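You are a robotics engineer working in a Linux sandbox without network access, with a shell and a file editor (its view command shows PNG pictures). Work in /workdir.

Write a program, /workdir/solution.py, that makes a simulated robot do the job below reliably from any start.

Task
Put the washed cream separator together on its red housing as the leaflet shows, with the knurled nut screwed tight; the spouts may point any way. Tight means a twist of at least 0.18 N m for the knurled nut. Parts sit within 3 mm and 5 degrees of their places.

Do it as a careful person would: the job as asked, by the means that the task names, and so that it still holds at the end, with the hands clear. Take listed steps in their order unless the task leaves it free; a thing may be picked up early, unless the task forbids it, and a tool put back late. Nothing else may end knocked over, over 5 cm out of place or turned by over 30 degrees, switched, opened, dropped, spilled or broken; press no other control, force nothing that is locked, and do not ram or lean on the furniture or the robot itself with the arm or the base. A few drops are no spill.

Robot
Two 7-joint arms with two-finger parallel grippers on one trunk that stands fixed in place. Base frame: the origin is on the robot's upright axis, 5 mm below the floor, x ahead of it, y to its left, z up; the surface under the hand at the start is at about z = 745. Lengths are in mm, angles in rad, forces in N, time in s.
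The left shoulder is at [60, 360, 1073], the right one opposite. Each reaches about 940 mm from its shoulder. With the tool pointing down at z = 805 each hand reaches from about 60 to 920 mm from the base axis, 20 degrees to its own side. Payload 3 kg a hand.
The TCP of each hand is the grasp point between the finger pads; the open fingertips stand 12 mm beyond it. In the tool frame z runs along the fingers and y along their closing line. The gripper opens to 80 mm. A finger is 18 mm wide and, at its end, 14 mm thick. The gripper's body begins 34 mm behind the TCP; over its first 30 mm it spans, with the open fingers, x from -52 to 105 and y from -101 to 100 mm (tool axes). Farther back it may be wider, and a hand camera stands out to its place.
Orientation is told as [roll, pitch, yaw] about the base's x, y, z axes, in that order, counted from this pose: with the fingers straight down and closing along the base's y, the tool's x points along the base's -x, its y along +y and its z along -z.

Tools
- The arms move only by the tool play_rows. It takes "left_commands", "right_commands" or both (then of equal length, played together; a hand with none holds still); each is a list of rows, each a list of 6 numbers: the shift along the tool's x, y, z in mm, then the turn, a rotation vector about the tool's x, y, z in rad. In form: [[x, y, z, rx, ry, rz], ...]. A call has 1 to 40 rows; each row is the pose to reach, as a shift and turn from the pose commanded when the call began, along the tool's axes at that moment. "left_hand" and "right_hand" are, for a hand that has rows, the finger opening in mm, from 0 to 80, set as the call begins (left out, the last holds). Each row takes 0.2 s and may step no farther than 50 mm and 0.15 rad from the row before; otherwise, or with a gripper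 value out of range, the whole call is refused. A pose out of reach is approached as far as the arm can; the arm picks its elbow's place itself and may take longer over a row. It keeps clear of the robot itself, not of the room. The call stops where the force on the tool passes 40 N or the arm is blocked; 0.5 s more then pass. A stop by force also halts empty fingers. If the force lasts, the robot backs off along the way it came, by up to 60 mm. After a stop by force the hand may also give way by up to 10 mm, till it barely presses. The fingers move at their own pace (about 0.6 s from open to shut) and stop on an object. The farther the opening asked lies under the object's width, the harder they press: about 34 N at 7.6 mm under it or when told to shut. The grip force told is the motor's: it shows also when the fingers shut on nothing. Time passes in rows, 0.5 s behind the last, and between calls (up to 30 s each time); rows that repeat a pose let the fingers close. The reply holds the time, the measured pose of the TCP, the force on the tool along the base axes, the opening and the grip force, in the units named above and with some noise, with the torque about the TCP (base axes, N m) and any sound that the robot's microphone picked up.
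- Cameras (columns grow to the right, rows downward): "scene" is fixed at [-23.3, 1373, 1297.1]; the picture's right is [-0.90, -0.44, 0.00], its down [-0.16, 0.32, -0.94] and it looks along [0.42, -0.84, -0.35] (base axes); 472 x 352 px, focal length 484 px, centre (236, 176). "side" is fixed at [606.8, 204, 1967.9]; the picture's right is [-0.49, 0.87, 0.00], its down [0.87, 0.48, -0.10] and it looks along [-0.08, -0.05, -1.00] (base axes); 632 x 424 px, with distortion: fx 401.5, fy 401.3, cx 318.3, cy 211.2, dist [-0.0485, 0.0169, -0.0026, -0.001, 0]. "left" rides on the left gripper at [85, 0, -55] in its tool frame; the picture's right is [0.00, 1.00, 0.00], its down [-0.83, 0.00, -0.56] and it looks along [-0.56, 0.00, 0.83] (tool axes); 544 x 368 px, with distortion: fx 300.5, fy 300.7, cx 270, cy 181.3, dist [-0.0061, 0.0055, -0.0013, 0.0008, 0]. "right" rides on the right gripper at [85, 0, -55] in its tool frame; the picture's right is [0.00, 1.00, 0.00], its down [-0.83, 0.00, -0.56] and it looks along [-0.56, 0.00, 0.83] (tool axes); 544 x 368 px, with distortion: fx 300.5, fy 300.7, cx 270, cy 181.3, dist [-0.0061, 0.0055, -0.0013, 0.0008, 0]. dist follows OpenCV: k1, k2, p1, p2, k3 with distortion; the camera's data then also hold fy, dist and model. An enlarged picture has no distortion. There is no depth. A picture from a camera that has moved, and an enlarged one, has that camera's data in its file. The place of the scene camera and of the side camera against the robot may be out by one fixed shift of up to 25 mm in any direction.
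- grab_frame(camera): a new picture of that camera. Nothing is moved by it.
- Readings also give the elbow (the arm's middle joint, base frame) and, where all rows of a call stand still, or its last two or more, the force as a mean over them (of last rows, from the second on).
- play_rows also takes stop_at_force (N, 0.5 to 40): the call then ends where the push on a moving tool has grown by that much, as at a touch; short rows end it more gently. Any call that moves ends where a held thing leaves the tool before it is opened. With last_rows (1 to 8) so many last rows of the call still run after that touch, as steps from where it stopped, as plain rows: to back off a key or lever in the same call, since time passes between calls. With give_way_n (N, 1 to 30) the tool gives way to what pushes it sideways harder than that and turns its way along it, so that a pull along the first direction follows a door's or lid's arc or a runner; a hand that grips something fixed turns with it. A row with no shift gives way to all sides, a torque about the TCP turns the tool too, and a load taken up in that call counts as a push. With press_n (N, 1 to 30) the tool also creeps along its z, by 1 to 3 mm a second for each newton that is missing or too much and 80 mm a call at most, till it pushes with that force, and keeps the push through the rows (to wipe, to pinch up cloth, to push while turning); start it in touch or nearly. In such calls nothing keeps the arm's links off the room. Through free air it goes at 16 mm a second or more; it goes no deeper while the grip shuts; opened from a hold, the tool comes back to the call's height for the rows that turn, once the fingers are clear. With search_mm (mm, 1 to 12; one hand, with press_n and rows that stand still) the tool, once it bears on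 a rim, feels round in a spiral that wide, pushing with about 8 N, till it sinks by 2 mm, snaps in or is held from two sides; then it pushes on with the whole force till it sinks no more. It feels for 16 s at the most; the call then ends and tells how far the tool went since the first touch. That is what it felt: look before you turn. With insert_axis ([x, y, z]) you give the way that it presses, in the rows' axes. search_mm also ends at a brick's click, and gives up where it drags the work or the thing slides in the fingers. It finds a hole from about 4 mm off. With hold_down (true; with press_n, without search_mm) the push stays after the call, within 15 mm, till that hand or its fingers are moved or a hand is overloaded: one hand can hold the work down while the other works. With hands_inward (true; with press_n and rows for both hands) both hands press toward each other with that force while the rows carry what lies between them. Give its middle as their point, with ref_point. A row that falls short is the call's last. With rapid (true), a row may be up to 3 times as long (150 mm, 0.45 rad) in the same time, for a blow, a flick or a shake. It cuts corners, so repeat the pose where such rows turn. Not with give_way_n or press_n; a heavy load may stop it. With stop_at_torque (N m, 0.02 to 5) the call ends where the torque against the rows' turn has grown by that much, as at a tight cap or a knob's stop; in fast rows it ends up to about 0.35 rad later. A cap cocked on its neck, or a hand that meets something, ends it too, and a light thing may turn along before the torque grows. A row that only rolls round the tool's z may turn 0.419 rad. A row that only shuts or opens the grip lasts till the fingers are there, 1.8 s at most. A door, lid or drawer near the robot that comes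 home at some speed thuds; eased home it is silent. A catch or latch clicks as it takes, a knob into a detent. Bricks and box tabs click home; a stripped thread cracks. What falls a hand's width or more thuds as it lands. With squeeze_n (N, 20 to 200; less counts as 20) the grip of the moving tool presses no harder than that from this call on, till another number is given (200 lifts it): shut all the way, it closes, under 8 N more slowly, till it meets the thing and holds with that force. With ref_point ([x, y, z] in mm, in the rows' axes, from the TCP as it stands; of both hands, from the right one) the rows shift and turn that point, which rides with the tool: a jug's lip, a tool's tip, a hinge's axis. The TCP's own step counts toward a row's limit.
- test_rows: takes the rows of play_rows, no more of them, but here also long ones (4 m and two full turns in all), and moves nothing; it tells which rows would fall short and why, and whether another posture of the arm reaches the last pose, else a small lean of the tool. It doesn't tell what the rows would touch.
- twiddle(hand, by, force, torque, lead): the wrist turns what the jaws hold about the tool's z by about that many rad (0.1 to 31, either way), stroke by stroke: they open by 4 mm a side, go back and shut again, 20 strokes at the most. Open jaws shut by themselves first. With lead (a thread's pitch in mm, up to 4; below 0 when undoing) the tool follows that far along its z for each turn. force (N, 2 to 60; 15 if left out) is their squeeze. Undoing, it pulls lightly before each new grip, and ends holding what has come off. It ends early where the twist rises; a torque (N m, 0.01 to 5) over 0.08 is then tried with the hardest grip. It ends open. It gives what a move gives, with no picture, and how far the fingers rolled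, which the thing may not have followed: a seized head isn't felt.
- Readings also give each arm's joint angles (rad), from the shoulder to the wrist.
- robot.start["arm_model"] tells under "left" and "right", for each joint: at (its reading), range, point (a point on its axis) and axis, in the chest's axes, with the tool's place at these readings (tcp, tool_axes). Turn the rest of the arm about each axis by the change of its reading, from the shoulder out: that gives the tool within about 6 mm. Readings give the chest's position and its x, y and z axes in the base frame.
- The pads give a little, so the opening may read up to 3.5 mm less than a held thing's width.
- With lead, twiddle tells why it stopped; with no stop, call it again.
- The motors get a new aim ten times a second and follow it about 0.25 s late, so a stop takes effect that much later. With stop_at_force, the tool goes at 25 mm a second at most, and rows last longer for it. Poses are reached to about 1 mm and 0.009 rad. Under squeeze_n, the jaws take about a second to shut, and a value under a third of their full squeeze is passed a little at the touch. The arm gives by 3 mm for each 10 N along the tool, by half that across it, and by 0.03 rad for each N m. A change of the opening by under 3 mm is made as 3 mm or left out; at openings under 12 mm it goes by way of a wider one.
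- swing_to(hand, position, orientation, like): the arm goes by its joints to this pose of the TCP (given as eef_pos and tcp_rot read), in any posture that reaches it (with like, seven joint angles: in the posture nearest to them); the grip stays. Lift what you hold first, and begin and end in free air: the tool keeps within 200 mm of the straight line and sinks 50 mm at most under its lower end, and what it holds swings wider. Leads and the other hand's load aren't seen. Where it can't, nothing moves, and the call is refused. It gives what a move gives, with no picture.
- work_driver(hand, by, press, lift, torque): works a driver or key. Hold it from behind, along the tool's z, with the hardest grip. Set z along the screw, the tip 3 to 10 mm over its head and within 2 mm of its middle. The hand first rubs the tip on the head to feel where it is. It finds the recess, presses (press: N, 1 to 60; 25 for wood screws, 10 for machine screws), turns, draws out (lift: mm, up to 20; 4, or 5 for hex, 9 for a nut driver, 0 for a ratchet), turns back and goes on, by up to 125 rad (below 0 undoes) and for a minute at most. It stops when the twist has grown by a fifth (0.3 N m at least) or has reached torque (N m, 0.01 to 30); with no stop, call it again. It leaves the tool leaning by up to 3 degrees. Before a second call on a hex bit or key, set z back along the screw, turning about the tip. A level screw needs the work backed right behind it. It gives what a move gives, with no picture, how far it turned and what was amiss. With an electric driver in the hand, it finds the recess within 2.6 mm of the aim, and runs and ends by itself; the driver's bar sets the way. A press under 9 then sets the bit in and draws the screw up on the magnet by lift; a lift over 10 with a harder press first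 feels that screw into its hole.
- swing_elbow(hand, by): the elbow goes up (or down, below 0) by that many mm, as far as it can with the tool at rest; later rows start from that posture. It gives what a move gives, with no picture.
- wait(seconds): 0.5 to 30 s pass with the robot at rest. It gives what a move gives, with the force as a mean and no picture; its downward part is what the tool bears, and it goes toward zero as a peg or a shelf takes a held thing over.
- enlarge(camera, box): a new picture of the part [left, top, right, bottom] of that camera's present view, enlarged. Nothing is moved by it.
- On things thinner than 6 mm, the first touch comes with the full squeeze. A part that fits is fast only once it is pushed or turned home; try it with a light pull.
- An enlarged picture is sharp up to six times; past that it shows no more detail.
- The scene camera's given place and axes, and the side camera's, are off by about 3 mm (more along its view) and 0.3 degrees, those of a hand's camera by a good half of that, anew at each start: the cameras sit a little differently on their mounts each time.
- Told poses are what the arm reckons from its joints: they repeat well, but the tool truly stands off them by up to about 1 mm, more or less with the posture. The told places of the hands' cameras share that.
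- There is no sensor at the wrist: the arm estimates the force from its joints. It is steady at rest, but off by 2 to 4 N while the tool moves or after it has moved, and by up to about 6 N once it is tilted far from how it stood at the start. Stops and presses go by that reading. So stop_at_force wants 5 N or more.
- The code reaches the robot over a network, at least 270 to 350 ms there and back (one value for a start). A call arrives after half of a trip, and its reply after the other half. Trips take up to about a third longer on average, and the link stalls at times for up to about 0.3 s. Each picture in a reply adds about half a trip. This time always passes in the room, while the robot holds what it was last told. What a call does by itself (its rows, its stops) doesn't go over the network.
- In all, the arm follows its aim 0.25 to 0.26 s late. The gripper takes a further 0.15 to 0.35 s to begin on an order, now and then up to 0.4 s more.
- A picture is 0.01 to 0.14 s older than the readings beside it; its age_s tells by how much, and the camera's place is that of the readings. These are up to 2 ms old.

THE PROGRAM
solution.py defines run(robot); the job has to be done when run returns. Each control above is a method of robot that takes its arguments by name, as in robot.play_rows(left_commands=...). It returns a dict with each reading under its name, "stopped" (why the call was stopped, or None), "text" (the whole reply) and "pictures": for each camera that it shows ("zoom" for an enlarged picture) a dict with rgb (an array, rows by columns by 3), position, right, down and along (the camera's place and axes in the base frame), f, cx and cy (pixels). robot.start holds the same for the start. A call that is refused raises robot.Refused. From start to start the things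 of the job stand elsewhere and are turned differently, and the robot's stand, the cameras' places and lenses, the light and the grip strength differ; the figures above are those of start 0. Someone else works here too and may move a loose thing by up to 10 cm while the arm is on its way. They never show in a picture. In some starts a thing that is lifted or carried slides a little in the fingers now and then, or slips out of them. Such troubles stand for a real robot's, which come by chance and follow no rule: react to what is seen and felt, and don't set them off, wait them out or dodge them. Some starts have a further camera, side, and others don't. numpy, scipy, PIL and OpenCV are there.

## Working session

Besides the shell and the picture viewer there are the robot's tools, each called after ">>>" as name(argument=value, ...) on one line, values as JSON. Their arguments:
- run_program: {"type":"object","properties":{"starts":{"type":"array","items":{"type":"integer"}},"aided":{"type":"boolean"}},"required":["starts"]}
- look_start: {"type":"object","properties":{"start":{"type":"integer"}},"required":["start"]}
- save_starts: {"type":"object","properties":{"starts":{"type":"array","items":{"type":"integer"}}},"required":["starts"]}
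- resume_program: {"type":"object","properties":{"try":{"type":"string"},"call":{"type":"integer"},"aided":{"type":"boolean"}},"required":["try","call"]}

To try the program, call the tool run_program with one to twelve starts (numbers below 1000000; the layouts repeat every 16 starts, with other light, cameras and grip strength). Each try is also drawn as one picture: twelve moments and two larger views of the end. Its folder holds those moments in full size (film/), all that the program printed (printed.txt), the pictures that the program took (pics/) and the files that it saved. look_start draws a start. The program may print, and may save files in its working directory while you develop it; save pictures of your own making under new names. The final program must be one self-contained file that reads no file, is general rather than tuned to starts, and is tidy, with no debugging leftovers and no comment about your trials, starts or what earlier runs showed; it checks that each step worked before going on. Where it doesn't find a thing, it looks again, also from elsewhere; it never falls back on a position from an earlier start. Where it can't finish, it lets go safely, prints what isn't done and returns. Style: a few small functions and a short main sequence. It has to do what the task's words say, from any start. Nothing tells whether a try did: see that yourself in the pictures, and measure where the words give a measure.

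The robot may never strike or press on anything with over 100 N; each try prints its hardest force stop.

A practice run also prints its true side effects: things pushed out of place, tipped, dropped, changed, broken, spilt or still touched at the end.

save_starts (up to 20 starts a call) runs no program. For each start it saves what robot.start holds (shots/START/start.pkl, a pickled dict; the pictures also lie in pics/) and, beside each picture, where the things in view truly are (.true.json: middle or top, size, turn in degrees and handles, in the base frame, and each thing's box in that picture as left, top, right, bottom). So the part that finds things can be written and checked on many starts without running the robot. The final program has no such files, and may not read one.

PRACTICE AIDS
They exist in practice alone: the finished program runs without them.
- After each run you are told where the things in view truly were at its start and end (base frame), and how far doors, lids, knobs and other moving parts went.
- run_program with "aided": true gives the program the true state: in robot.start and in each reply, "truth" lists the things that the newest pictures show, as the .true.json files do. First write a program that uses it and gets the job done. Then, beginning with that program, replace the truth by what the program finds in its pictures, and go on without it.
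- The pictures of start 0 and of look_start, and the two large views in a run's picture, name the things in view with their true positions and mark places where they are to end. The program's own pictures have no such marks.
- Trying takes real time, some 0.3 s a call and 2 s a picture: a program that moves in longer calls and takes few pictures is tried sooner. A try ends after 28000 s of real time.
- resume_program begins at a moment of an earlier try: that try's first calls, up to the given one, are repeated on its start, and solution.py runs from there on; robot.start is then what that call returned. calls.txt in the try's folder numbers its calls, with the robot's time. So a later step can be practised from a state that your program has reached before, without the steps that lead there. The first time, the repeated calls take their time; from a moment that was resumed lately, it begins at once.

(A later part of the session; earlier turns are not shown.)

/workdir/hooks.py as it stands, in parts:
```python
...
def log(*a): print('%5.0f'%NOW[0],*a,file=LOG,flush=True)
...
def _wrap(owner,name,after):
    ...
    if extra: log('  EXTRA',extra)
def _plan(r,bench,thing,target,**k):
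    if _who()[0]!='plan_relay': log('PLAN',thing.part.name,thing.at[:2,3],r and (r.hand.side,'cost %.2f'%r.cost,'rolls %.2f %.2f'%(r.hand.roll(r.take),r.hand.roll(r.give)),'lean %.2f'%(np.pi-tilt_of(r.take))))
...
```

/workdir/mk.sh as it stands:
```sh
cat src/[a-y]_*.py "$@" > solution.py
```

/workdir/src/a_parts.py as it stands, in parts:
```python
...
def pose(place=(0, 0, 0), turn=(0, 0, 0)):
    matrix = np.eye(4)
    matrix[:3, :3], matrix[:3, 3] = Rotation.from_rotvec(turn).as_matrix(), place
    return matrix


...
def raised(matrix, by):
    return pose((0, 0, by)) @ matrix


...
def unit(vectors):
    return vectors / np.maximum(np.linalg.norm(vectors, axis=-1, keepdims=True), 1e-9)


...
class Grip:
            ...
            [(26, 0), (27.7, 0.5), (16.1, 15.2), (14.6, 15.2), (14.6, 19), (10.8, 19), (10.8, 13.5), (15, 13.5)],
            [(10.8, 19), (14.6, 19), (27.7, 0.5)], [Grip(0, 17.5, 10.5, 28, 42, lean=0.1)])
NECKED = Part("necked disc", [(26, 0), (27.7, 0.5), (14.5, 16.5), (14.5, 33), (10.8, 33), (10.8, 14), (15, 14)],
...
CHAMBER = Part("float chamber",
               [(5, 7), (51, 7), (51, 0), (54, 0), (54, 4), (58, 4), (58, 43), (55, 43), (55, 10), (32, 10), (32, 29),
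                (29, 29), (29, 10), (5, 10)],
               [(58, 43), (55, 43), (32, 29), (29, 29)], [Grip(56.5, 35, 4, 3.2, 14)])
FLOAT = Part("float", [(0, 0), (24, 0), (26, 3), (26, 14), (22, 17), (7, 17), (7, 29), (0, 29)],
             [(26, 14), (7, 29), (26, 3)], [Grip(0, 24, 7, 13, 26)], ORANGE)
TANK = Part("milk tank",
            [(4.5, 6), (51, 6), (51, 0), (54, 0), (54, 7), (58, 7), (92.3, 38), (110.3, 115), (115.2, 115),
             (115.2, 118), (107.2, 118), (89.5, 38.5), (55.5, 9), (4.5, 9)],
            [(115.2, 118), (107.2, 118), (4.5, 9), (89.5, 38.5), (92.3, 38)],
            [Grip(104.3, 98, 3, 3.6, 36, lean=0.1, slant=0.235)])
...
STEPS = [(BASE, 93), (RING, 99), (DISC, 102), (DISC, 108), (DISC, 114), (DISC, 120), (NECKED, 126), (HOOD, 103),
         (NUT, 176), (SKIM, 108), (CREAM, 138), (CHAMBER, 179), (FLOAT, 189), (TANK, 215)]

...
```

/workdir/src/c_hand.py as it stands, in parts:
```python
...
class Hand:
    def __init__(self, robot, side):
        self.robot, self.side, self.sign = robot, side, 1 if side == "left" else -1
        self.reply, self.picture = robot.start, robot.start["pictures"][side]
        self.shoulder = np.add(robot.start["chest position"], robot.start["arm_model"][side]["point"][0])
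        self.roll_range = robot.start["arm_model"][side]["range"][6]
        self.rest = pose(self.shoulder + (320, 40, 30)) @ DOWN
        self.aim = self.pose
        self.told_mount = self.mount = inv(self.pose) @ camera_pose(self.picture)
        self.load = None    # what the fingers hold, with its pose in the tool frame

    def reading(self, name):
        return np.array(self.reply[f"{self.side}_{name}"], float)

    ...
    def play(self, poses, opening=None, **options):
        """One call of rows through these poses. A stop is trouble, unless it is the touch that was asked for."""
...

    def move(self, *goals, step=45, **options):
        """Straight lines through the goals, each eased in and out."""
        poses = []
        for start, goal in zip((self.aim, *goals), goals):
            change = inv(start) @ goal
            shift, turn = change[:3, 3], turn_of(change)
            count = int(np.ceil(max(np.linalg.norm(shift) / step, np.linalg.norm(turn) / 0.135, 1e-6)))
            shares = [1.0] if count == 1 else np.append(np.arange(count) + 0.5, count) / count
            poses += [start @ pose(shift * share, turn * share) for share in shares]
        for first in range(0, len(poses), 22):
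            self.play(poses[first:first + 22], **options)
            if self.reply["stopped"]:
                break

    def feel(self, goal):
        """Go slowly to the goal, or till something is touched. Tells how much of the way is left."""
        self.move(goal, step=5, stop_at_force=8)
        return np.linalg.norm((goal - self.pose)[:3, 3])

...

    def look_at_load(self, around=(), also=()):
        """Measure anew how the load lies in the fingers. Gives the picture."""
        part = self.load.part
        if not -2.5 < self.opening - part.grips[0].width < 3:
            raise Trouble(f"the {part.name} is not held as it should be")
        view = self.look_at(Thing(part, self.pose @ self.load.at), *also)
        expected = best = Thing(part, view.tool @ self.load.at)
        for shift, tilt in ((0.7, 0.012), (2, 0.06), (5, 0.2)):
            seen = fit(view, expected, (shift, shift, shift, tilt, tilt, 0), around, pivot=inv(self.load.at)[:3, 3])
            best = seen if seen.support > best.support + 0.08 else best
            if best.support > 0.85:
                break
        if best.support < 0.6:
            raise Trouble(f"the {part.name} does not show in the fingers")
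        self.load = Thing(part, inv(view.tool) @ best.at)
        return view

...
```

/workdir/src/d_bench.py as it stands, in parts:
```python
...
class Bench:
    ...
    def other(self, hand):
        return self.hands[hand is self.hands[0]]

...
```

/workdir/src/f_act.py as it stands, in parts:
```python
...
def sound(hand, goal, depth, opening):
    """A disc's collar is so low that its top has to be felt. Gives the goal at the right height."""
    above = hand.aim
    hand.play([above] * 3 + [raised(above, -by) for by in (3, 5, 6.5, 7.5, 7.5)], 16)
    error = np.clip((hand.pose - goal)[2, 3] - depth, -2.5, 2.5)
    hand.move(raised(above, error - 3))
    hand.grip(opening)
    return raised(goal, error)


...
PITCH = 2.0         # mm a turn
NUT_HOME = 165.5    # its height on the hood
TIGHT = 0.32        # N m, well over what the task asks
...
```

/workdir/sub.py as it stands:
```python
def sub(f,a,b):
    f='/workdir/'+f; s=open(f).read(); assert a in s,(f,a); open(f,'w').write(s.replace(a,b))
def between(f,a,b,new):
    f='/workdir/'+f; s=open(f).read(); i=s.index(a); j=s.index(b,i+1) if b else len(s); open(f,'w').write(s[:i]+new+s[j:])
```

```bash
cd /workdir; awk '/PLAN knurled/,/SEAT milk tank/' runs/019_start1/log.txt | cut -c1-140 | sed 's/look_at_load//; s/  */ /g'
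```

```text
 482 PLAN knurled nut [ 364.3 -219.3] ('right', 'cost 0.10', 'rolls 0.00 0.00', 'lean 0.00')
 484 EXTRA [('stops so far', '2, the hardest at 47 N')]
 487 EXTRA [('stops so far', '2, the hardest at 47 N')]
 488 EXTRA [('stops so far', '2, the hardest at 47 N')]
 492 EXTRA [('stops so far', '2, the hardest at 47 N')]
 492 v79 approach<take knurled nut [ 363.4 -220.4 742.6] tilt 0.0 d [-1. -1.1 2.1] q 0.99 op 45.5
 494 EXTRA [('stops so far', '2, the hardest at 47 N')]
 496 EXTRA [('stops so far', '2, the hardest at 47 N')]
 496 feel left 0.8 [-0.4 -0.5 -0.5] [-0.8 -2.9 2.9]
 497 EXTRA [('stops so far', '2, the hardest at 47 N')]
 499 EXTRA [('stops so far', '2, the hardest at 47 N')]
 501 EXTRA [('stops so far', '2, the hardest at 47 N')]
 501 feel left 0.3 [-0.2 -0.2 -0.2] [ 1.1 -0.9 0.5]
 501 v80 <take knurled nut [ 364.3 -219.8 762.4] tilt 0.8 d [ 0.6 0.7 -0.3] q 1.00 op 31.2
 504 EXTRA [('stops so far', '2, the hardest at 47 N')]
 506 EXTRA [('stops so far', '2, the hardest at 47 N')]
 506 v81 <line_up knurled nut [469.8 17.2 941.6] tilt 0.1 d [ 0. -0.1 -0.1] q 0.98 op 31.2
 506 v81 follow_rim<line_up housing [468.9 16.2 743.2] tilt 0.0 d [-1. -1. 0.] q 0.99 op 31.2
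 508 EXTRA [('stops so far', '2, the hardest at 47 N')]
 510 EXTRA [('stops so far', '2, the hardest at 47 N')]
 511 EXTRA [('stops so far', '2, the hardest at 47 N')]
 512 EXTRA [('stops so far', '2, the hardest at 47 N')]
 515 EXTRA [('stops so far', '2, the hardest at 47 N')]
 515 feel left 1.5 [0.9 0.2 1.3] touch [-1.1 -1.8 3.5]
 515 v82 <lower_on_seat knurled nut [469.4 17.1 920. ] tilt 0.6 d [0.1 0.2 0.2] q 1.00 op 31.0
 516 EXTRA [('stops so far', '2, the hardest at 47 N')]
 519 EXTRA [('stops so far', '2, the hardest at 47 N')]
 523 EXTRA [('stops so far', '2, the hardest at 47 N')]
 525 EXTRA [('stops so far', '2, the hardest at 47 N')]
 527 EXTRA [('stops so far', '2, the hardest at 47 N')]
 529 EXTRA [('stops so far', '2, the hardest at 47 N')]
 529 v83 check_seat<bring knurled nut [469.5 15.1 917.7] tilt 0.7 d [ 0.7 -1.1 -1.5] q 0.88 op 48.0
 529 SEAT knurled nut True cpu 72
 531 EXTRA [('stops so far', '2, the hardest at 47 N')]
 535 EXTRA [('stops so far', '2, the hardest at 47 N')]
 535 v84 centre_on_nut<run_down knurled nut [468.9 17.3 918. ] tilt 0.5 d [-0.6 2.2 -1.2] q 0.99 op 42.0
 537 EXTRA [('stops so far', '2, the hardest at 47 N')]
 537 v85 centre_on_nut<run_down knurled nut [468.9 16.8 918.8] tilt 0.3 d [ 0. -0.5 0.8] q 1.00 op 42.0
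 539 EXTRA [('stops so far', '2, the hardest at 47 N')]
 540 EXTRA [('stops so far', '2, the hardest at 47 N')]
 541 EXTRA [('stops so far', '2, the hardest at 47 N')]
 544 EXTRA [('stops so far', '2, the hardest at 47 N')]
 548 EXTRA [('stops so far', '2, the hardest at 47 N')]
 550 EXTRA [('stops so far', '2, the hardest at 47 N')]
 550 v86 centre_on_nut<run_down knurled nut [469.8 15.4 917.1] tilt 0.4 d [ 0.9 -1.4 -1.7] q 0.98 op 42.0
 552 EXTRA [('stops so far', '2, the hardest at 47 N')]
 553 EXTRA [('stops so far', '2, the hardest at 47 N')]
 554 EXTRA [('stops so far', '2, the hardest at 47 N')]
 556 EXTRA [('stops so far', '2, the hardest at 47 N')]
 557 EXTRA [('stops so far', '2, the hardest at 47 N')]
 560 EXTRA [('stops so far', '2, the hardest at 47 N')]
 565 EXTRA [('stops so far', '2, the hardest at 47 N')]
 566 EXTRA [('stops so far', '2, the hardest at 47 N')]
 566 v87 centre_on_nut<run_down knurled nut [470.1 15.6 915.8] tilt 0.3 d [ 0.3 0.2 -1.3] q 0.98 op 42.4
 568 EXTRA [('stops so far', '2, the hardest at 47 N')]
 569 EXTRA [('stops so far', '2, the hardest at 47 N')]
 570 EXTRA [('stops so far', '2, the hardest at 47 N')]
 574 EXTRA [('stops so far', '2, the hardest at 47 N')]
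 578 EXTRA [('stops so far', '2, the hardest at 47 N')]
 580 EXTRA [('stops so far', '2, the hardest at 47 N')]
 580 v88 centre_on_nut<run_down knurled nut [470.2 15.2 914.1] tilt 0.7 d [ 0.1 -0.4 -1.7] q 0.99 op 41.7
 582 EXTRA [('stops so far', '2, the hardest at 47 N')]
 583 EXTRA [('stops so far', '2, the hardest at 47 N')]
 584 EXTRA [('stops so far', '2, the hardest at 47 N')]
 588 EXTRA [('stops so far', '2, the hardest at 47 N')]
 592 EXTRA [('stops so far', '2, the hardest at 47 N')]
 594 EXTRA [('stops so far', '2, the hardest at 47 N')]
 594 v89 centre_on_nut<run_down knurled nut [470.2 15.3 912.6] tilt 0.3 d [-0. 0.1 -1.6] q 0.98 op 41.5
 595 EXTRA [('stops so far', '2, the hardest at 47 N')]
 597 EXTRA [('stops so far', '2, the hardest at 47 N')]
 598 EXTRA [('stops so far', '2, the hardest at 47 N')]
 599 EXTRA [('stops so far', '2, the hardest at 47 N')]
 603 EXTRA [('stops so far', '2, the hardest at 47 N')]
 607 EXTRA [('stops so far', '2, the hardest at 47 N')]
 609 EXTRA [('stops so far', '2, the hardest at 47 N')]
 609 v90 centre_on_nut<run_down knurled nut [470.2 15.4 911.1] tilt 0.2 d [ 0. 0. -1.5] q 0.97 op 42.0
 610 EXTRA [('stops so far', '2, the hardest at 47 N')]
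 612 EXTRA [('stops so far', '2, the hardest at 47 N')]
 613 EXTRA [('stops so far', '2, the hardest at 47 N')]
 616 EXTRA [('stops so far', '2, the hardest at 47 N')]
 621 EXTRA [('stops so far', '2, the hardest at 47 N')]
 622 EXTRA [('stops so far', '2, the hardest at 47 N')]
 622 v91 centre_on_nut<run_down knurled nut [470.2 15. 909.4] tilt 0.6 d [-0. -0.4 -1.7] q 0.98 op 42.4
 624 EXTRA [('stops so far', '2, the hardest at 47 N')]
 626 EXTRA [('stops so far', '2, the hardest at 47 N')]
 627 EXTRA [('stops so far', '2, the hardest at 47 N')]
 628 EXTRA [('stops so far', '2, the hardest at 47 N')]
 629 EXTRA [('stops so far', '2, the hardest at 47 N')]
 633 EXTRA [('stops so far', '2, the hardest at 47 N')]
 637 EXTRA [('stops so far', '2, the hardest at 47 N')]
 638 EXTRA [('stops so far', '2, the hardest at 47 N')]
 638 v92 centre_on_nut<run_down knurled nut [470.1 15. 908. ] tilt 0.3 d [-0.1 0.1 -1.4] q 0.98 op 41.8
 640 EXTRA [('stops so far', '2, the hardest at 47 N')]
 642 EXTRA [('stops so far', '2, the hardest at 47 N')]
 643 EXTRA [('stops so far', '2, the hardest at 47 N')]
 644 EXTRA [('stops so far', '2, the hardest at 47 N')]
 645 EXTRA [('stops so far', '2, the hardest at 47 N')]
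 649 EXTRA [('stops so far', '2, the hardest at 47 N')]
 653 EXTRA [('stops so far', '2, the hardest at 47 N')]
 655 EXTRA [('stops so far', '2, the hardest at 47 N')]
 655 v93 centre_on_nut<run_down knurled nut [470.1 15. 908.3] tilt 0.3 d [-0. 0. 0.3] q 0.99 op 41.5
 657 EXTRA [('stops so far', '2, the hardest at 47 N')]
 658 EXTRA [('stops so far', '2, the hardest at 47 N')]
 659 EXTRA [('stops so far', '2, the hardest at 47 N')]
 660 EXTRA [('stops so far', '2, the hardest at 47 N')]
 663 EXTRA [('stops so far', '2, the hardest at 47 N')]
 663 v94 centre_on_nut<tighten knurled nut [468.2 16.8 908.2] tilt 0.7 d [-1.9 1.7 -0.1] q 0.99 op 41.5
 665 EXTRA [('stops so far', '2, the hardest at 47 N')]
 666 EXTRA [('stops so far', '2, the hardest at 47 N')]
 667 EXTRA [('stops so far', '2, the hardest at 47 N')]
 671 EXTRA [('stops so far', '2, the hardest at 47 N')]
 673 EXTRA [('stops so far', '2, the hardest at 47 N')]
 676 EXTRA [('stops so far', '2, the hardest at 47 N')]
 676 feel left 0.8 [-0.4 -0.2 -0.7] [-0.4 0. -2.6]
 678 EXTRA [('stops so far', '2, the hardest at 47 N')]
 680 EXTRA [('stops so far', '2, the hardest at 47 N')]
 681 EXTRA [('stops so far', '2, the hardest at 47 N')]
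 682 EXTRA [('stops so far', '2, the hardest at 47 N')]
 683 EXTRA [('stops so far', '2, the hardest at 47 N')]
 684 EXTRA [('stops so far', '2, the hardest at 47 N')]
 686 EXTRA [('stops so far', '2, the hardest at 47 N')]
 687 EXTRA [('stops so far', '2, the hardest at 47 N')]
 688 EXTRA [('stops so far', '2, the hardest at 47 N')]
 690 EXTRA [('stops so far', '2, the hardest at 47 N')]
 690 TWIST 0.36 brake joints [-1.6 -0.6 2.1 2.5 2.2 1.4 -2.6]
 690 v95 centre_on_nut<tighten knurled nut [467.6 17.1 908. ] tilt 0.3 d [-0.6 0.4 -0.2] q 0.97 op 42.0
 692 EXTRA [('stops so far', '2, the hardest at 47 N')]
 694 EXTRA [('stops so far', '2, the hardest at 47 N')]
 695 EXTRA [('stops so far', '2, the hardest at 47 N')]
 696 EXTRA [('stops so far', '2, the hardest at 47 N')]
 698 EXTRA [('stops so far', '2, the hardest at 47 N')]
 700 EXTRA [('stops so far', '2, the hardest at 47 N')]
 703 EXTRA [('stops so far', '2, the hardest at 47 N')]
 704 EXTRA [('stops so far', '2, the hardest at 47 N')]
 708 EXTRA [('stops so far', '2, the hardest at 47 N')]
 708 PLAN skim milk spout [ 542.2 -181.3] ('right', 'cost 0.21', 'rolls -0.11 -0.10', 'lean 0.00')
 711 EXTRA [('stops so far', '2, the hardest at 47 N')]
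 716 EXTRA [('stops so far', '2, the hardest at 47 N')]
 716 v96 approach<take skim milk spout [ 540.7 -182.1 743.4] tilt 0.0 d [-1.5 -0.8 -0.7] q 0.99 op 12.0
 718 EXTRA [('stops so far', '2, the hardest at 47 N')]
 720 EXTRA [('stops so far', '2, the hardest at 47 N')]
 721 EXTRA [('stops so far', '2, the hardest at 47 N')]
 722 EXTRA [('stops so far', '2, the hardest at 47 N')]
 724 EXTRA [('stops so far', '2, the hardest at 47 N')]
 724 feel left 1.0 [ 0.7 0.4 -0.6] [-0.3 -0.7 1.3]
 725 EXTRA [('stops so far', '2, the hardest at 47 N')]
 727 EXTRA [('stops so far', '2, the hardest at 47 N')]
 729 EXTRA [('stops so far', '2, the hardest at 47 N')]
 729 feel left 1.0 [ 0.8 0.3 -0.6] [ 0.4 -1.2 0.5]
 729 v97 <take skim milk spout [ 541.1 -182.4 763.4] tilt 0.2 d [ 0.3 0.2 -0.2] q 0.99 op 2.8
 732 EXTRA [('stops so far', '2, the hardest at 47 N')]
 734 EXTRA [('stops so far', '2, the hardest at 47 N')]
 734 v98 <line_up skim milk spout [469.1 16.1 941.7] tilt 0.4 d [-0.1 0. -0. ] q 0.99 op 2.8
 734 v98 follow_rim<line_up housing [469. 16.1 743.2] tilt 0.0 d [ 0.1 -0.1 0. ] q 0.91 op 2.8
 736 EXTRA [('stops so far', '2, the hardest at 47 N')]
 737 EXTRA [('stops so far', '2, the hardest at 47 N')]
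 739 EXTRA [('stops so far', '2, the hardest at 47 N')]
 740 EXTRA [('stops so far', '2, the hardest at 47 N')]
 744 EXTRA [('stops so far', '2, the hardest at 47 N')]
 744 feel left 0.9 [ 0.5 -0. -0.7] [1.1 0.1 0.2]
 744 v99 <line_up skim milk spout [468.2 15.7 861.9] tilt 0.3 d [ 0.1 -0.2 0. ] q 0.99 op 2.8
 744 v99 follow_rim<line_up housing [468.7 16. 743.2] tilt 0.0 d [-0.3 -0.1 0. ] q 0.92 op 2.8
 747 EXTRA [('stops so far', '2, the hardest at 47 N')]
 748 EXTRA [('stops so far', '2, the hardest at 47 N')]
 750 EXTRA [('stops so far', '2, the hardest at 47 N')]
 750 feel left 0.7 [ 0.7 -0. -0. ] [ 0.6 -1. 5.5]
 750 v100 <lower_on_seat skim milk spout [468.7 16.2 851.2] tilt 0.3 d [-0.1 0.2 0.3] q 0.99 op 2.8
 752 EXTRA [('stops so far', '2, the hardest at 47 N')]
 754 EXTRA [('stops so far', '2, the hardest at 47 N')]
 754 v101 check_seat<bring skim milk spout [468.6 16.2 851.2] tilt 0.2 d [-0.1 0.2 -0. ] q 0.96 op 11.8
 754 SEAT skim milk spout True cpu 78
 754 PLAN cream spout [ 551.8 -467. ] ('right', 'cost 0.20', 'rolls -0.14 0.10', 'lean 0.00')
 756 EXTRA [('stops so far', '2, the hardest at 47 N')]
 760 EXTRA [('stops so far', '2, the hardest at 47 N')]
 760 v102 approach<take cream spout [ 550.2 -467.7 743.1] tilt 0.0 d [-1.6 -0.7 -0.2] q 0.93 op 14.8
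 763 EXTRA [('stops so far', '2, the hardest at 47 N')]
 764 EXTRA [('stops so far', '2, the hardest at 47 N')]
 765 EXTRA [('stops so far', '2, the hardest at 47 N')]
 766 EXTRA [('stops so far', '2, the hardest at 47 N')]
 769 EXTRA [('stops so far', '2, the hardest at 47 N')]
 769 feel left 1.0 [ 0.4 -0.3 -0.8] [-0.7 -1.5 2.5]
 770 EXTRA [('stops so far', '2, the hardest at 47 N')]
 771 EXTRA [('stops so far', '2, the hardest at 47 N')]
 773 EXTRA [('stops so far', '2, the hardest at 47 N')]
 774 EXTRA [('stops so far', '2, the hardest at 47 N')]
 776 EXTRA [('stops so far', '2, the hardest at 47 N')]
 776 feel left 0.8 [ 0.7 0.1 -0.4] [ 1.1 -0.6 -0.5]
 776 v103 <take cream spout [ 550.2 -466.7 763.9] tilt 0.3 d [-0.2 0. 0. ] q 0.98 op 3.5
 780 EXTRA [('stops so far', '2, the hardest at 47 N')]
 783 EXTRA [('stops so far', '2, the hardest at 47 N')]
 783 v104 <line_up cream spout [468.6 15.7 941. ] tilt 0.4 d [-0.2 -0.1 -0.1] q 0.93 op 3.5
 783 v104 follow_rim<line_up skim milk spout [468.8 16.2 851.2] tilt 0.0 d [ 0.2 -0. 0. ] q 0.89 op 3.5
 785 EXTRA [('stops so far', '2, the hardest at 47 N')]
 786 EXTRA [('stops so far', '2, the hardest at 47 N')]
 790 EXTRA [('stops so far', '2, the hardest at 47 N')]
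 790 feel left 1.2 [ 0.5 0.4 -1.1] [-1. 0.1 1.6]
 790 v105 <line_up cream spout [469.4 17.2 892.1] tilt 0.2 d [ 0.1 -0. 0.2] q 0.94 op 3.5
 790 v105 follow_rim<line_up skim milk spout [469.2 16.1 851.2] tilt 0.0 d [ 0.4 -0.1 0. ] q 0.96 op 3.5
 792 EXTRA [('stops so far', '2, the hardest at 47 N')]
 793 EXTRA [('stops so far', '2, the hardest at 47 N')]
 794 EXTRA [('stops so far', '2, the hardest at 47 N')]
 795 EXTRA [('stops so far', '2, the hardest at 47 N')]
 797 EXTRA [('stops so far', '2, the hardest at 47 N')]
 797 feel left 0.7 [0.7 0.1 0.1] [ 1.3 -0.8 3.9]
 797 v106 <lower_on_seat cream spout [469. 15.9 881.4] tilt 0.2 d [ 0.1 -0.1 0.3] q 0.92 op 3.5
 800 EXTRA [('stops so far', '2, the hardest at 47 N')]
 802 EXTRA [('stops so far', '2, the hardest at 47 N')]
 802 v107 check_seat<bring cream spout [468.8 16.5 880.8] tilt 0.2 d [-0.4 0.4 -0.4] q 0.98 op 13.5
 802 SEAT cream spout True cpu 80
 802 PLAN float chamber [293. 174.9] ('left', 'cost 0.40', 'rolls -0.65 -0.11', 'lean 0.00')
 804 EXTRA [('stops so far', '2, the hardest at 47 N')]
 808 EXTRA [('stops so far', '2, the hardest at 47 N')]
 809 EXTRA [('stops so far', '2, the hardest at 47 N')]
 812 EXTRA [('stops so far', '2, the hardest at 47 N')]
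 812 v108 approach<take float chamber [292.5 176. 743.9] tilt 0.0 d [-0.5 1.1 1.4] q 0.91 op 13.6
 815 EXTRA [('stops so far', '2, the hardest at 47 N')]
 816 EXTRA [('stops so far', '2, the hardest at 47 N')]
 817 EXTRA [('stops so far', '2, the hardest at 47 N')]
 818 EXTRA [('stops so far', '2, the hardest at 47 N')]
 820 EXTRA [('stops so far', '2, the hardest at 47 N')]
 820 feel left 1.0 [-0.1 -0.8 -0.5] [ 1.2 1.1 -0.6]
 822 EXTRA [('stops so far', '2, the hardest at 47 N')]
 824 EXTRA [('stops so far', '2, the hardest at 47 N')]
 824 feel left 0.5 [-0.1 -0.4 -0.3] [ 1.5 1.6 -2. ]
 824 v109 <take float chamber [292.4 177.6 765. ] tilt 0.4 d [-0.1 0.9 0.8] q 0.90 op 3.2
 828 EXTRA [('stops so far', '2, the hardest at 47 N')]
 830 EXTRA [('stops so far', '2, the hardest at 47 N')]
 830 v110 <line_up float chamber [468.1 15.3 945.6] tilt 0.2 d [-0.1 -0.1 -0. ] q 0.80 op 3.2
 830 v110 <line_up float chamber [468.1 15.3 945.6] tilt 0.2 d [-0.1 -0. -0. ] q 0.80 op 3.2
 830 v110 <line_up float chamber [468.2 15.3 945.6] tilt 0.2 d [-0.1 -0. -0. ] q 0.80 op 3.2
 830 v110 follow_rim<line_up cream spout [469.2 16.5 881.2] tilt 0.0 d [0.4 0. 0. ] q 0.91 op 3.2
 834 EXTRA [('stops so far', '2, the hardest at 47 N')]
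 835 EXTRA [('stops so far', '2, the hardest at 47 N')]
 837 EXTRA [('stops so far', '2, the hardest at 47 N')]
 837 feel left 1.0 [-0.2 -0.9 -0. ] [ 2.2 1.3 -1.2]
 837 v111 <line_up float chamber [469. 16.5 933.4] tilt 0.2 d [-0. -0.1 0. ] q 0.81 op 3.2
 837 v111 <line_up float chamber [469. 16.5 933.4] tilt 0.2 d [-0. -0.1 0. ] q 0.81 op 3.2
 837 v111 <line_up float chamber [469. 16.5 933.4] tilt 0.2 d [-0. -0.1 0. ] q 0.81 op 3.2
 837 v111 follow_rim<line_up cream spout [469. 16.4 881.2] tilt 0.0 d [-0.2 -0.1 0. ] q 0.85 op 3.2
 841 EXTRA [('stops so far', '2, the hardest at 47 N')]
 842 EXTRA [('stops so far', '2, the hardest at 47 N')]
 844 EXTRA [('stops so far', '2, the hardest at 47 N')]
 846 EXTRA [('stops so far', '2, the hardest at 47 N')]
 846 feel left 1.3 [-0.4 -1.2 -0.2] [ 1.4 1.9 -1.5]
 846 v112 <lower_on_seat float chamber [468.6 16.7 921.8] tilt 0.2 d [ 0. -0.1 -0. ] q 0.83 op 3.2
 846 v112 <lower_on_seat float chamber [468.6 16.7 921.9] tilt 0.2 d [ 0. -0.1 0. ] q 0.83 op 3.2
 846 v112 <lower_on_seat float chamber [468.6 16.7 921.8] tilt 0.2 d [ 0. -0.1 -0. ] q 0.83 op 3.2
 850 EXTRA [('stops so far', '2, the hardest at 47 N')]
 852 EXTRA [('stops so far', '2, the hardest at 47 N')]
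 852 v113 check_seat<bring float chamber [468.7 17. 920.4] tilt 0.2 d [-0.3 0.5 -1.8] q 0.85 op 14.2
 852 SEAT float chamber True cpu 89
 852 PLAN float [301.4 479.1] ('left', 'cost 1.55', 'rolls -0.25 0.00', 'lean 0.10')
 855 EXTRA [('stops so far', '2, the hardest at 47 N')]
 859 EXTRA [('stops so far', '2, the hardest at 47 N')]
 859 v114 approach<take float [300.2 479.5 744.5] tilt 0.0 d [-1.1 0.5 3.3] q 0.91 op 26.2
 862 EXTRA [('stops so far', '2, the hardest at 47 N')]
 863 EXTRA [('stops so far', '2, the hardest at 47 N')]
 864 EXTRA [('stops so far', '2, the hardest at 47 N')]
 864 feel left 0.6 [ 0.3 -0.5 -0.1] [0.8 1.2 0.2]
 866 EXTRA [('stops so far', '2, the hardest at 47 N')]
 867 EXTRA [('stops so far', '2, the hardest at 47 N')]
 868 EXTRA [('stops so far', '2, the hardest at 47 N')]
 870 EXTRA [('stops so far', '2, the hardest at 47 N')]
 872 EXTRA [('stops so far', '2, the hardest at 47 N')]
 872 feel left 1.3 [ 0.2 -0.9 -0.9] [ 0.3 1.3 -1. ]
 872 v115 <take float [300. 479.6 763.9] tilt 0.6 d [ 0.3 -0.1 -0.5] q 0.96 op 12.8
 876 EXTRA [('stops so far', '2, the hardest at 47 N')]
 880 EXTRA [('stops so far', '2, the hardest at 47 N')]
 880 v116 <line_up float [468.3 15.8 984.4] tilt 0.7 d [ 0.5 -0.5 -0.6] q 0.91 op 12.8
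 880 v116 follow_rim<line_up float chamber [468.3 17.2 922.2] tilt 0.0 d [-0.4 0.2 0. ] q 0.66 op 12.8
 882 EXTRA [('stops so far', '2, the hardest at 47 N')]
 883 EXTRA [('stops so far', '2, the hardest at 47 N')]
 887 EXTRA [('stops so far', '2, the hardest at 47 N')]
 887 feel left 1.1 [ 0. -0.8 -0.8] [0.9 1.9 1. ]
 887 v117 <lower_on_seat float [468.8 17.1 931.9] tilt 0.8 d [-0.3 0.2 0.8] q 0.95 op 12.8
 889 EXTRA [('stops so far', '2, the hardest at 47 N')]
 891 EXTRA [('stops so far', '2, the hardest at 47 N')]
 891 v118 check_seat<bring float [469.5 17.3 930. ] tilt 0.6 d [ 0.8 0.3 -2.3] q 0.92 op 25.9
 891 SEAT float True cpu 91
 891 PLAN milk tank [500.7 400.4] ('left', 'cost 0.13', 'rolls 0.27 0.05', 'lean 0.24')
 893 EXTRA [('stops so far', '2, the hardest at 47 N')]
 895 EXTRA [('stops so far', '2, the hardest at 47 N')]
 895 v119 follow_rim<measure_stack float chamber [468. 17.5 922.2] tilt 0.0 d [-0.7 0.5 0. ] q 0.50 op 79.8
 897 EXTRA [('stops so far', '2, the hardest at 47 N')]
 900 EXTRA [('stops so far', '2, the hardest at 47 N')]
 900 v120 follow_rim<measure_stack float chamber [467.9 16.6 922.2] tilt 0.0 d [-0.8 -0.3 0. ] q 0.56 op 79.8
 902 EXTRA [('stops so far', '2, the hardest at 47 N')]
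 905 EXTRA [('stops so far', '2, the hardest at 47 N')]
 905 v121 follow_rim<measure_stack float chamber [468.8 17.8 922.2] tilt 0.0 d [0.1 0.8 0. ] q 0.45 op 79.8
 907 EXTRA [('stops so far', '2, the hardest at 47 N')]
 912 EXTRA [('stops so far', '2, the hardest at 47 N')]
 912 v122 approach<take milk tank [499.2 400.5 743.6] tilt 0.0 d [-1.5 0.1 0.5] q 0.91 op 35.8
 914 EXTRA [('stops so far', '2, the hardest at 47 N')]
 916 EXTRA [('stops so far', '2, the hardest at 47 N')]
 917 EXTRA [('stops so far', '2, the hardest at 47 N')]
 918 EXTRA [('stops so far', '2, the hardest at 47 N')]
 921 EXTRA [('stops so far', '2, the hardest at 47 N')]
 921 feel left 1.6 [ 0.8 -1.2 -0.5] [ 0.9 0.5 -2.5]
 922 EXTRA [('stops so far', '2, the hardest at 47 N')]
 924 EXTRA [('stops so far', '2, the hardest at 47 N')]
 926 EXTRA [('stops so far', '2, the hardest at 47 N')]
 926 feel left 1.0 [ 0.7 -0.7 -0.1] [ 1.1 1.6 -2.9]
 926 v123 <take milk tank [500.7 401.7 764.8] tilt 0.4 d [1.5 0.8 0.8] q 0.89 op 2.8
 930 EXTRA [('stops so far', '2, the hardest at 47 N')]
 933 EXTRA [('stops so far', '2, the hardest at 47 N')]
 933 v124 <line_up milk tank [468. 15.3 984.8] tilt 0.2 d [-0.3 -0.2 -0.1] q 0.83 op 2.8
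 933 v124 <line_up milk tank [468. 15.3 984.8] tilt 0.2 d [-0.3 -0.2 -0.1] q 0.82 op 2.8
 933 v124 <line_up milk tank [468.2 15.3 984.7] tilt 0.2 d [-0.1 -0.2 -0.2] q 0.84 op 2.8
 933 v124 follow_rim<line_up float chamber [468.7 17. 922.2] tilt 0.0 d [0. 0. 0.] q 0.00 op 2.8
 936 EXTRA [('stops so far', '2, the hardest at 47 N')]
 937 EXTRA [('stops so far', '2, the hardest at 47 N')]
 940 EXTRA [('stops so far', '2, the hardest at 47 N')]
 940 feel left 0.8 [-0.1 -0.7 -0.4] [-0.4 1.1 -2. ]
 940 v125 <line_up milk tank [468.3 17.4 969.3] tilt 0.2 d [-0.2 0.2 0.1] q 0.81 op 2.8
 940 v125 <line_up milk tank [468.3 17.4 969.3] tilt 0.2 d [-0.2 0.2 0.1] q 0.81 op 2.8
 940 v125 <line_up milk tank [468.5 17.2 969.1] tilt 0.2 d [-0. 0. -0.1] q 0.82 op 2.8
 940 v125 follow_rim<line_up float chamber [468.7 17. 922.2] tilt 0.0 d [0. 0. 0.] q 0.00 op 2.8
 943 EXTRA [('stops so far', '2, the hardest at 47 N')]
 944 EXTRA [('stops so far', '2, the hardest at 47 N')]
 946 EXTRA [('stops so far', '2, the hardest at 47 N')]
 946 feel left 1.0 [-0.2 -1. -0.2] [ 0.2 1.6 -1.5]
 946 v126 <lower_on_seat milk tank [468.6 17.2 957.7] tilt 0.1 d [-0.1 0. 0. ] q 0.86 op 2.8
 949 EXTRA [('stops so far', '2, the hardest at 47 N')]
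 952 EXTRA [('stops so far', '2, the hardest at 47 N')]
 952 v127 check_seat<bring milk tank [469.2 17.4 955.5] tilt 0.2 d [ 0.5 0.4 -2.8] q 0.89 op 35.8
 952 v127 check_seat<bring milk tank [469.3 17.5 955.4] tilt 0.2 d [ 0.6 0.5 -8.8] q 0.89 op 35.8
 952 SEAT milk tank False cpu 99
```

View /workdir/runs/019_start1/film.png

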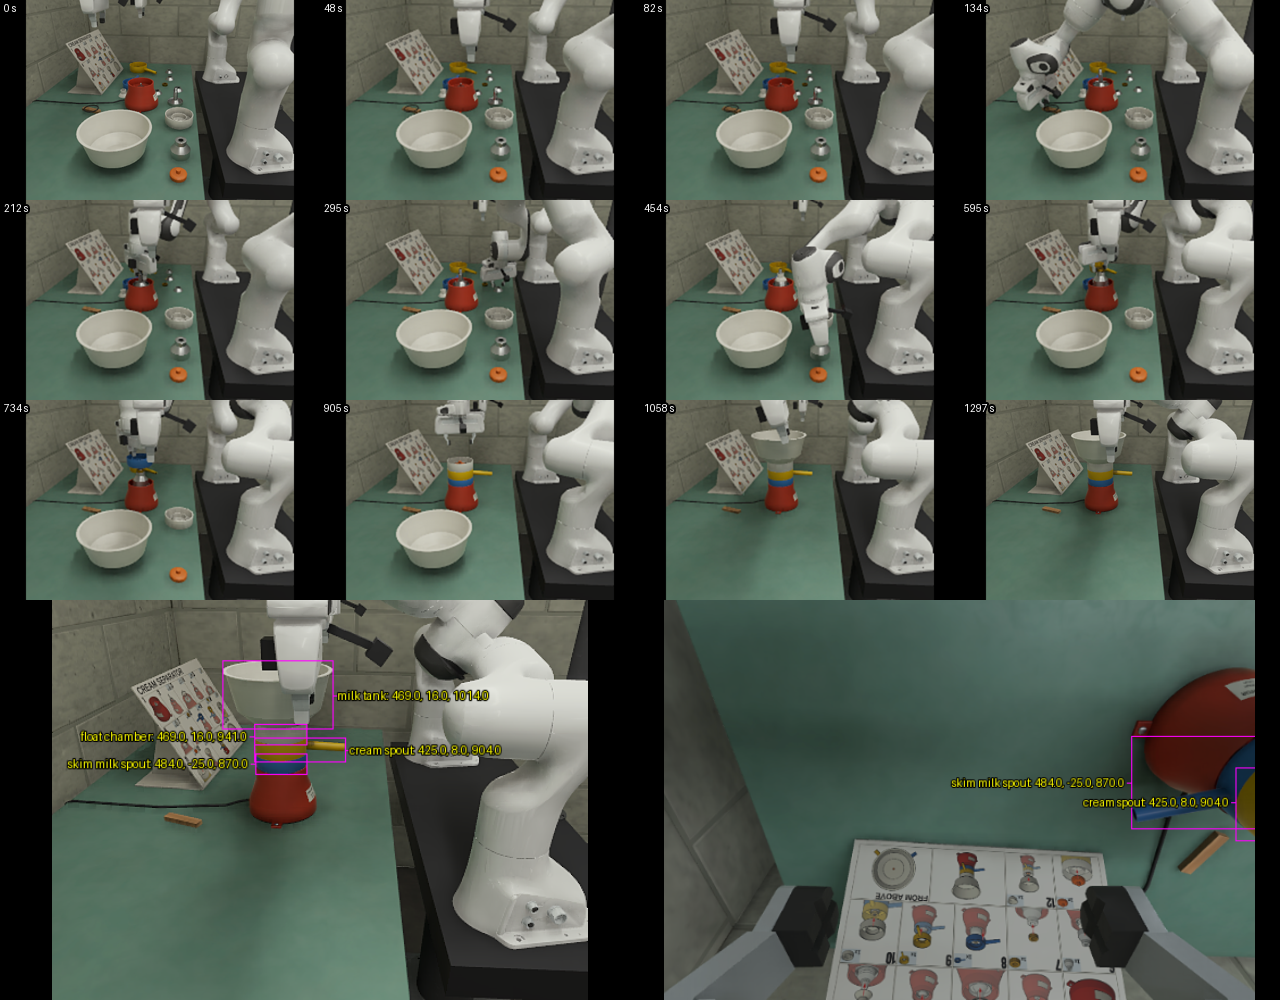

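```bash
cd /workdir; cat > e1.py <<'EOF'
from sub import *
sub('src/a_parts.py',"(CHAMBER, 179), (FLOAT, 189), (TANK, 215)","(CHAMBER, 176), (FLOAT, 186), (TANK, 212)")
sub('src/a_parts.py',"Grip(0, 17.5, 10.5, 28, 42, lean=0.1)","Grip(0, 17.2, 10.3, 28, 42, lean=0.1)")
sub('src/f_act.py',"[raised(above, -by) for by in (3, 5, 6.5, 7.5, 7.5)]","[raised(above, -by) for by in np.linspace(1, 6, 10)]")
sub('src/f_act.py',"-2.5, 2.5)\n    hand.move(raised(above","-2, 3)\n    hand.move(raised(above")
sub('src/c_hand.py',"        self.move(goal, step=5, stop_at_force=8)\n","""        way = (goal - self.aim)[:3, 3]
        lefts = [left for left in [*range(300, 4, -3), 4, 3, 2, 1] if left < np.linalg.norm(way)] + [0]
        self.follow([pose(-left * unit(way)) @ goal for left in lefts], stop_at_force=8)
""")
sub('src/c_hand.py',"""        for first in range(0, len(poses), 22):
            self.play(poses[first:first + 22], **options)
            if self.reply["stopped"]:
                break
""","""        self.follow(poses, **options)
""")
sub('src/c_hand.py',"    def move(self","""    def follow(self, poses, **options):
        for first in range(0, len(poses), 22):
            self.play(poses[first:first + 22], **options)
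            if self.reply["stopped"]:
                break

    def move(self""")
sub('src/c_hand.py',"(320, 40, 30)","(320, 40, 70)")
sub('src/f_act.py',"NUT_HOME = 165.5 ","NUT_HOME = 165.0 ")
between('hooks.py',"    extra=[","def _plan","")
open('hooks.py','a').write('''_wrap(G,'tighten',lambda r,b,h,*a:log('PARKED joints',b.other(h).reading('joint angles')))
''')
EOF
python e1.py; sh mk.sh hooks.py
cat > sm.sh <<'EOF'
for d in runs/$1_start*; do echo "== $d $(tail -1 $d/log.txt | cut -c1-60) | sound $(grep sound $d/log.txt | awk '{printf "%s ",$3}') | twist $(grep TWIST $d/log.txt | awk '{printf "%.2f ",$3}') | minq $(grep 'check_seat' $d/log.txt | sed 's/.* q //' | awk '{print $1}' | sort -n | head -3 | tr '\n' ' ')"; grep -h "TROUBLE\|RELAY" $d/log.txt | sed 's/; the commanded pose is now the measured one//; s/(the readings are from after the stop)//; s/  */ /g' | cut -c1-250; done
EOF
```

```text
(no output)
```

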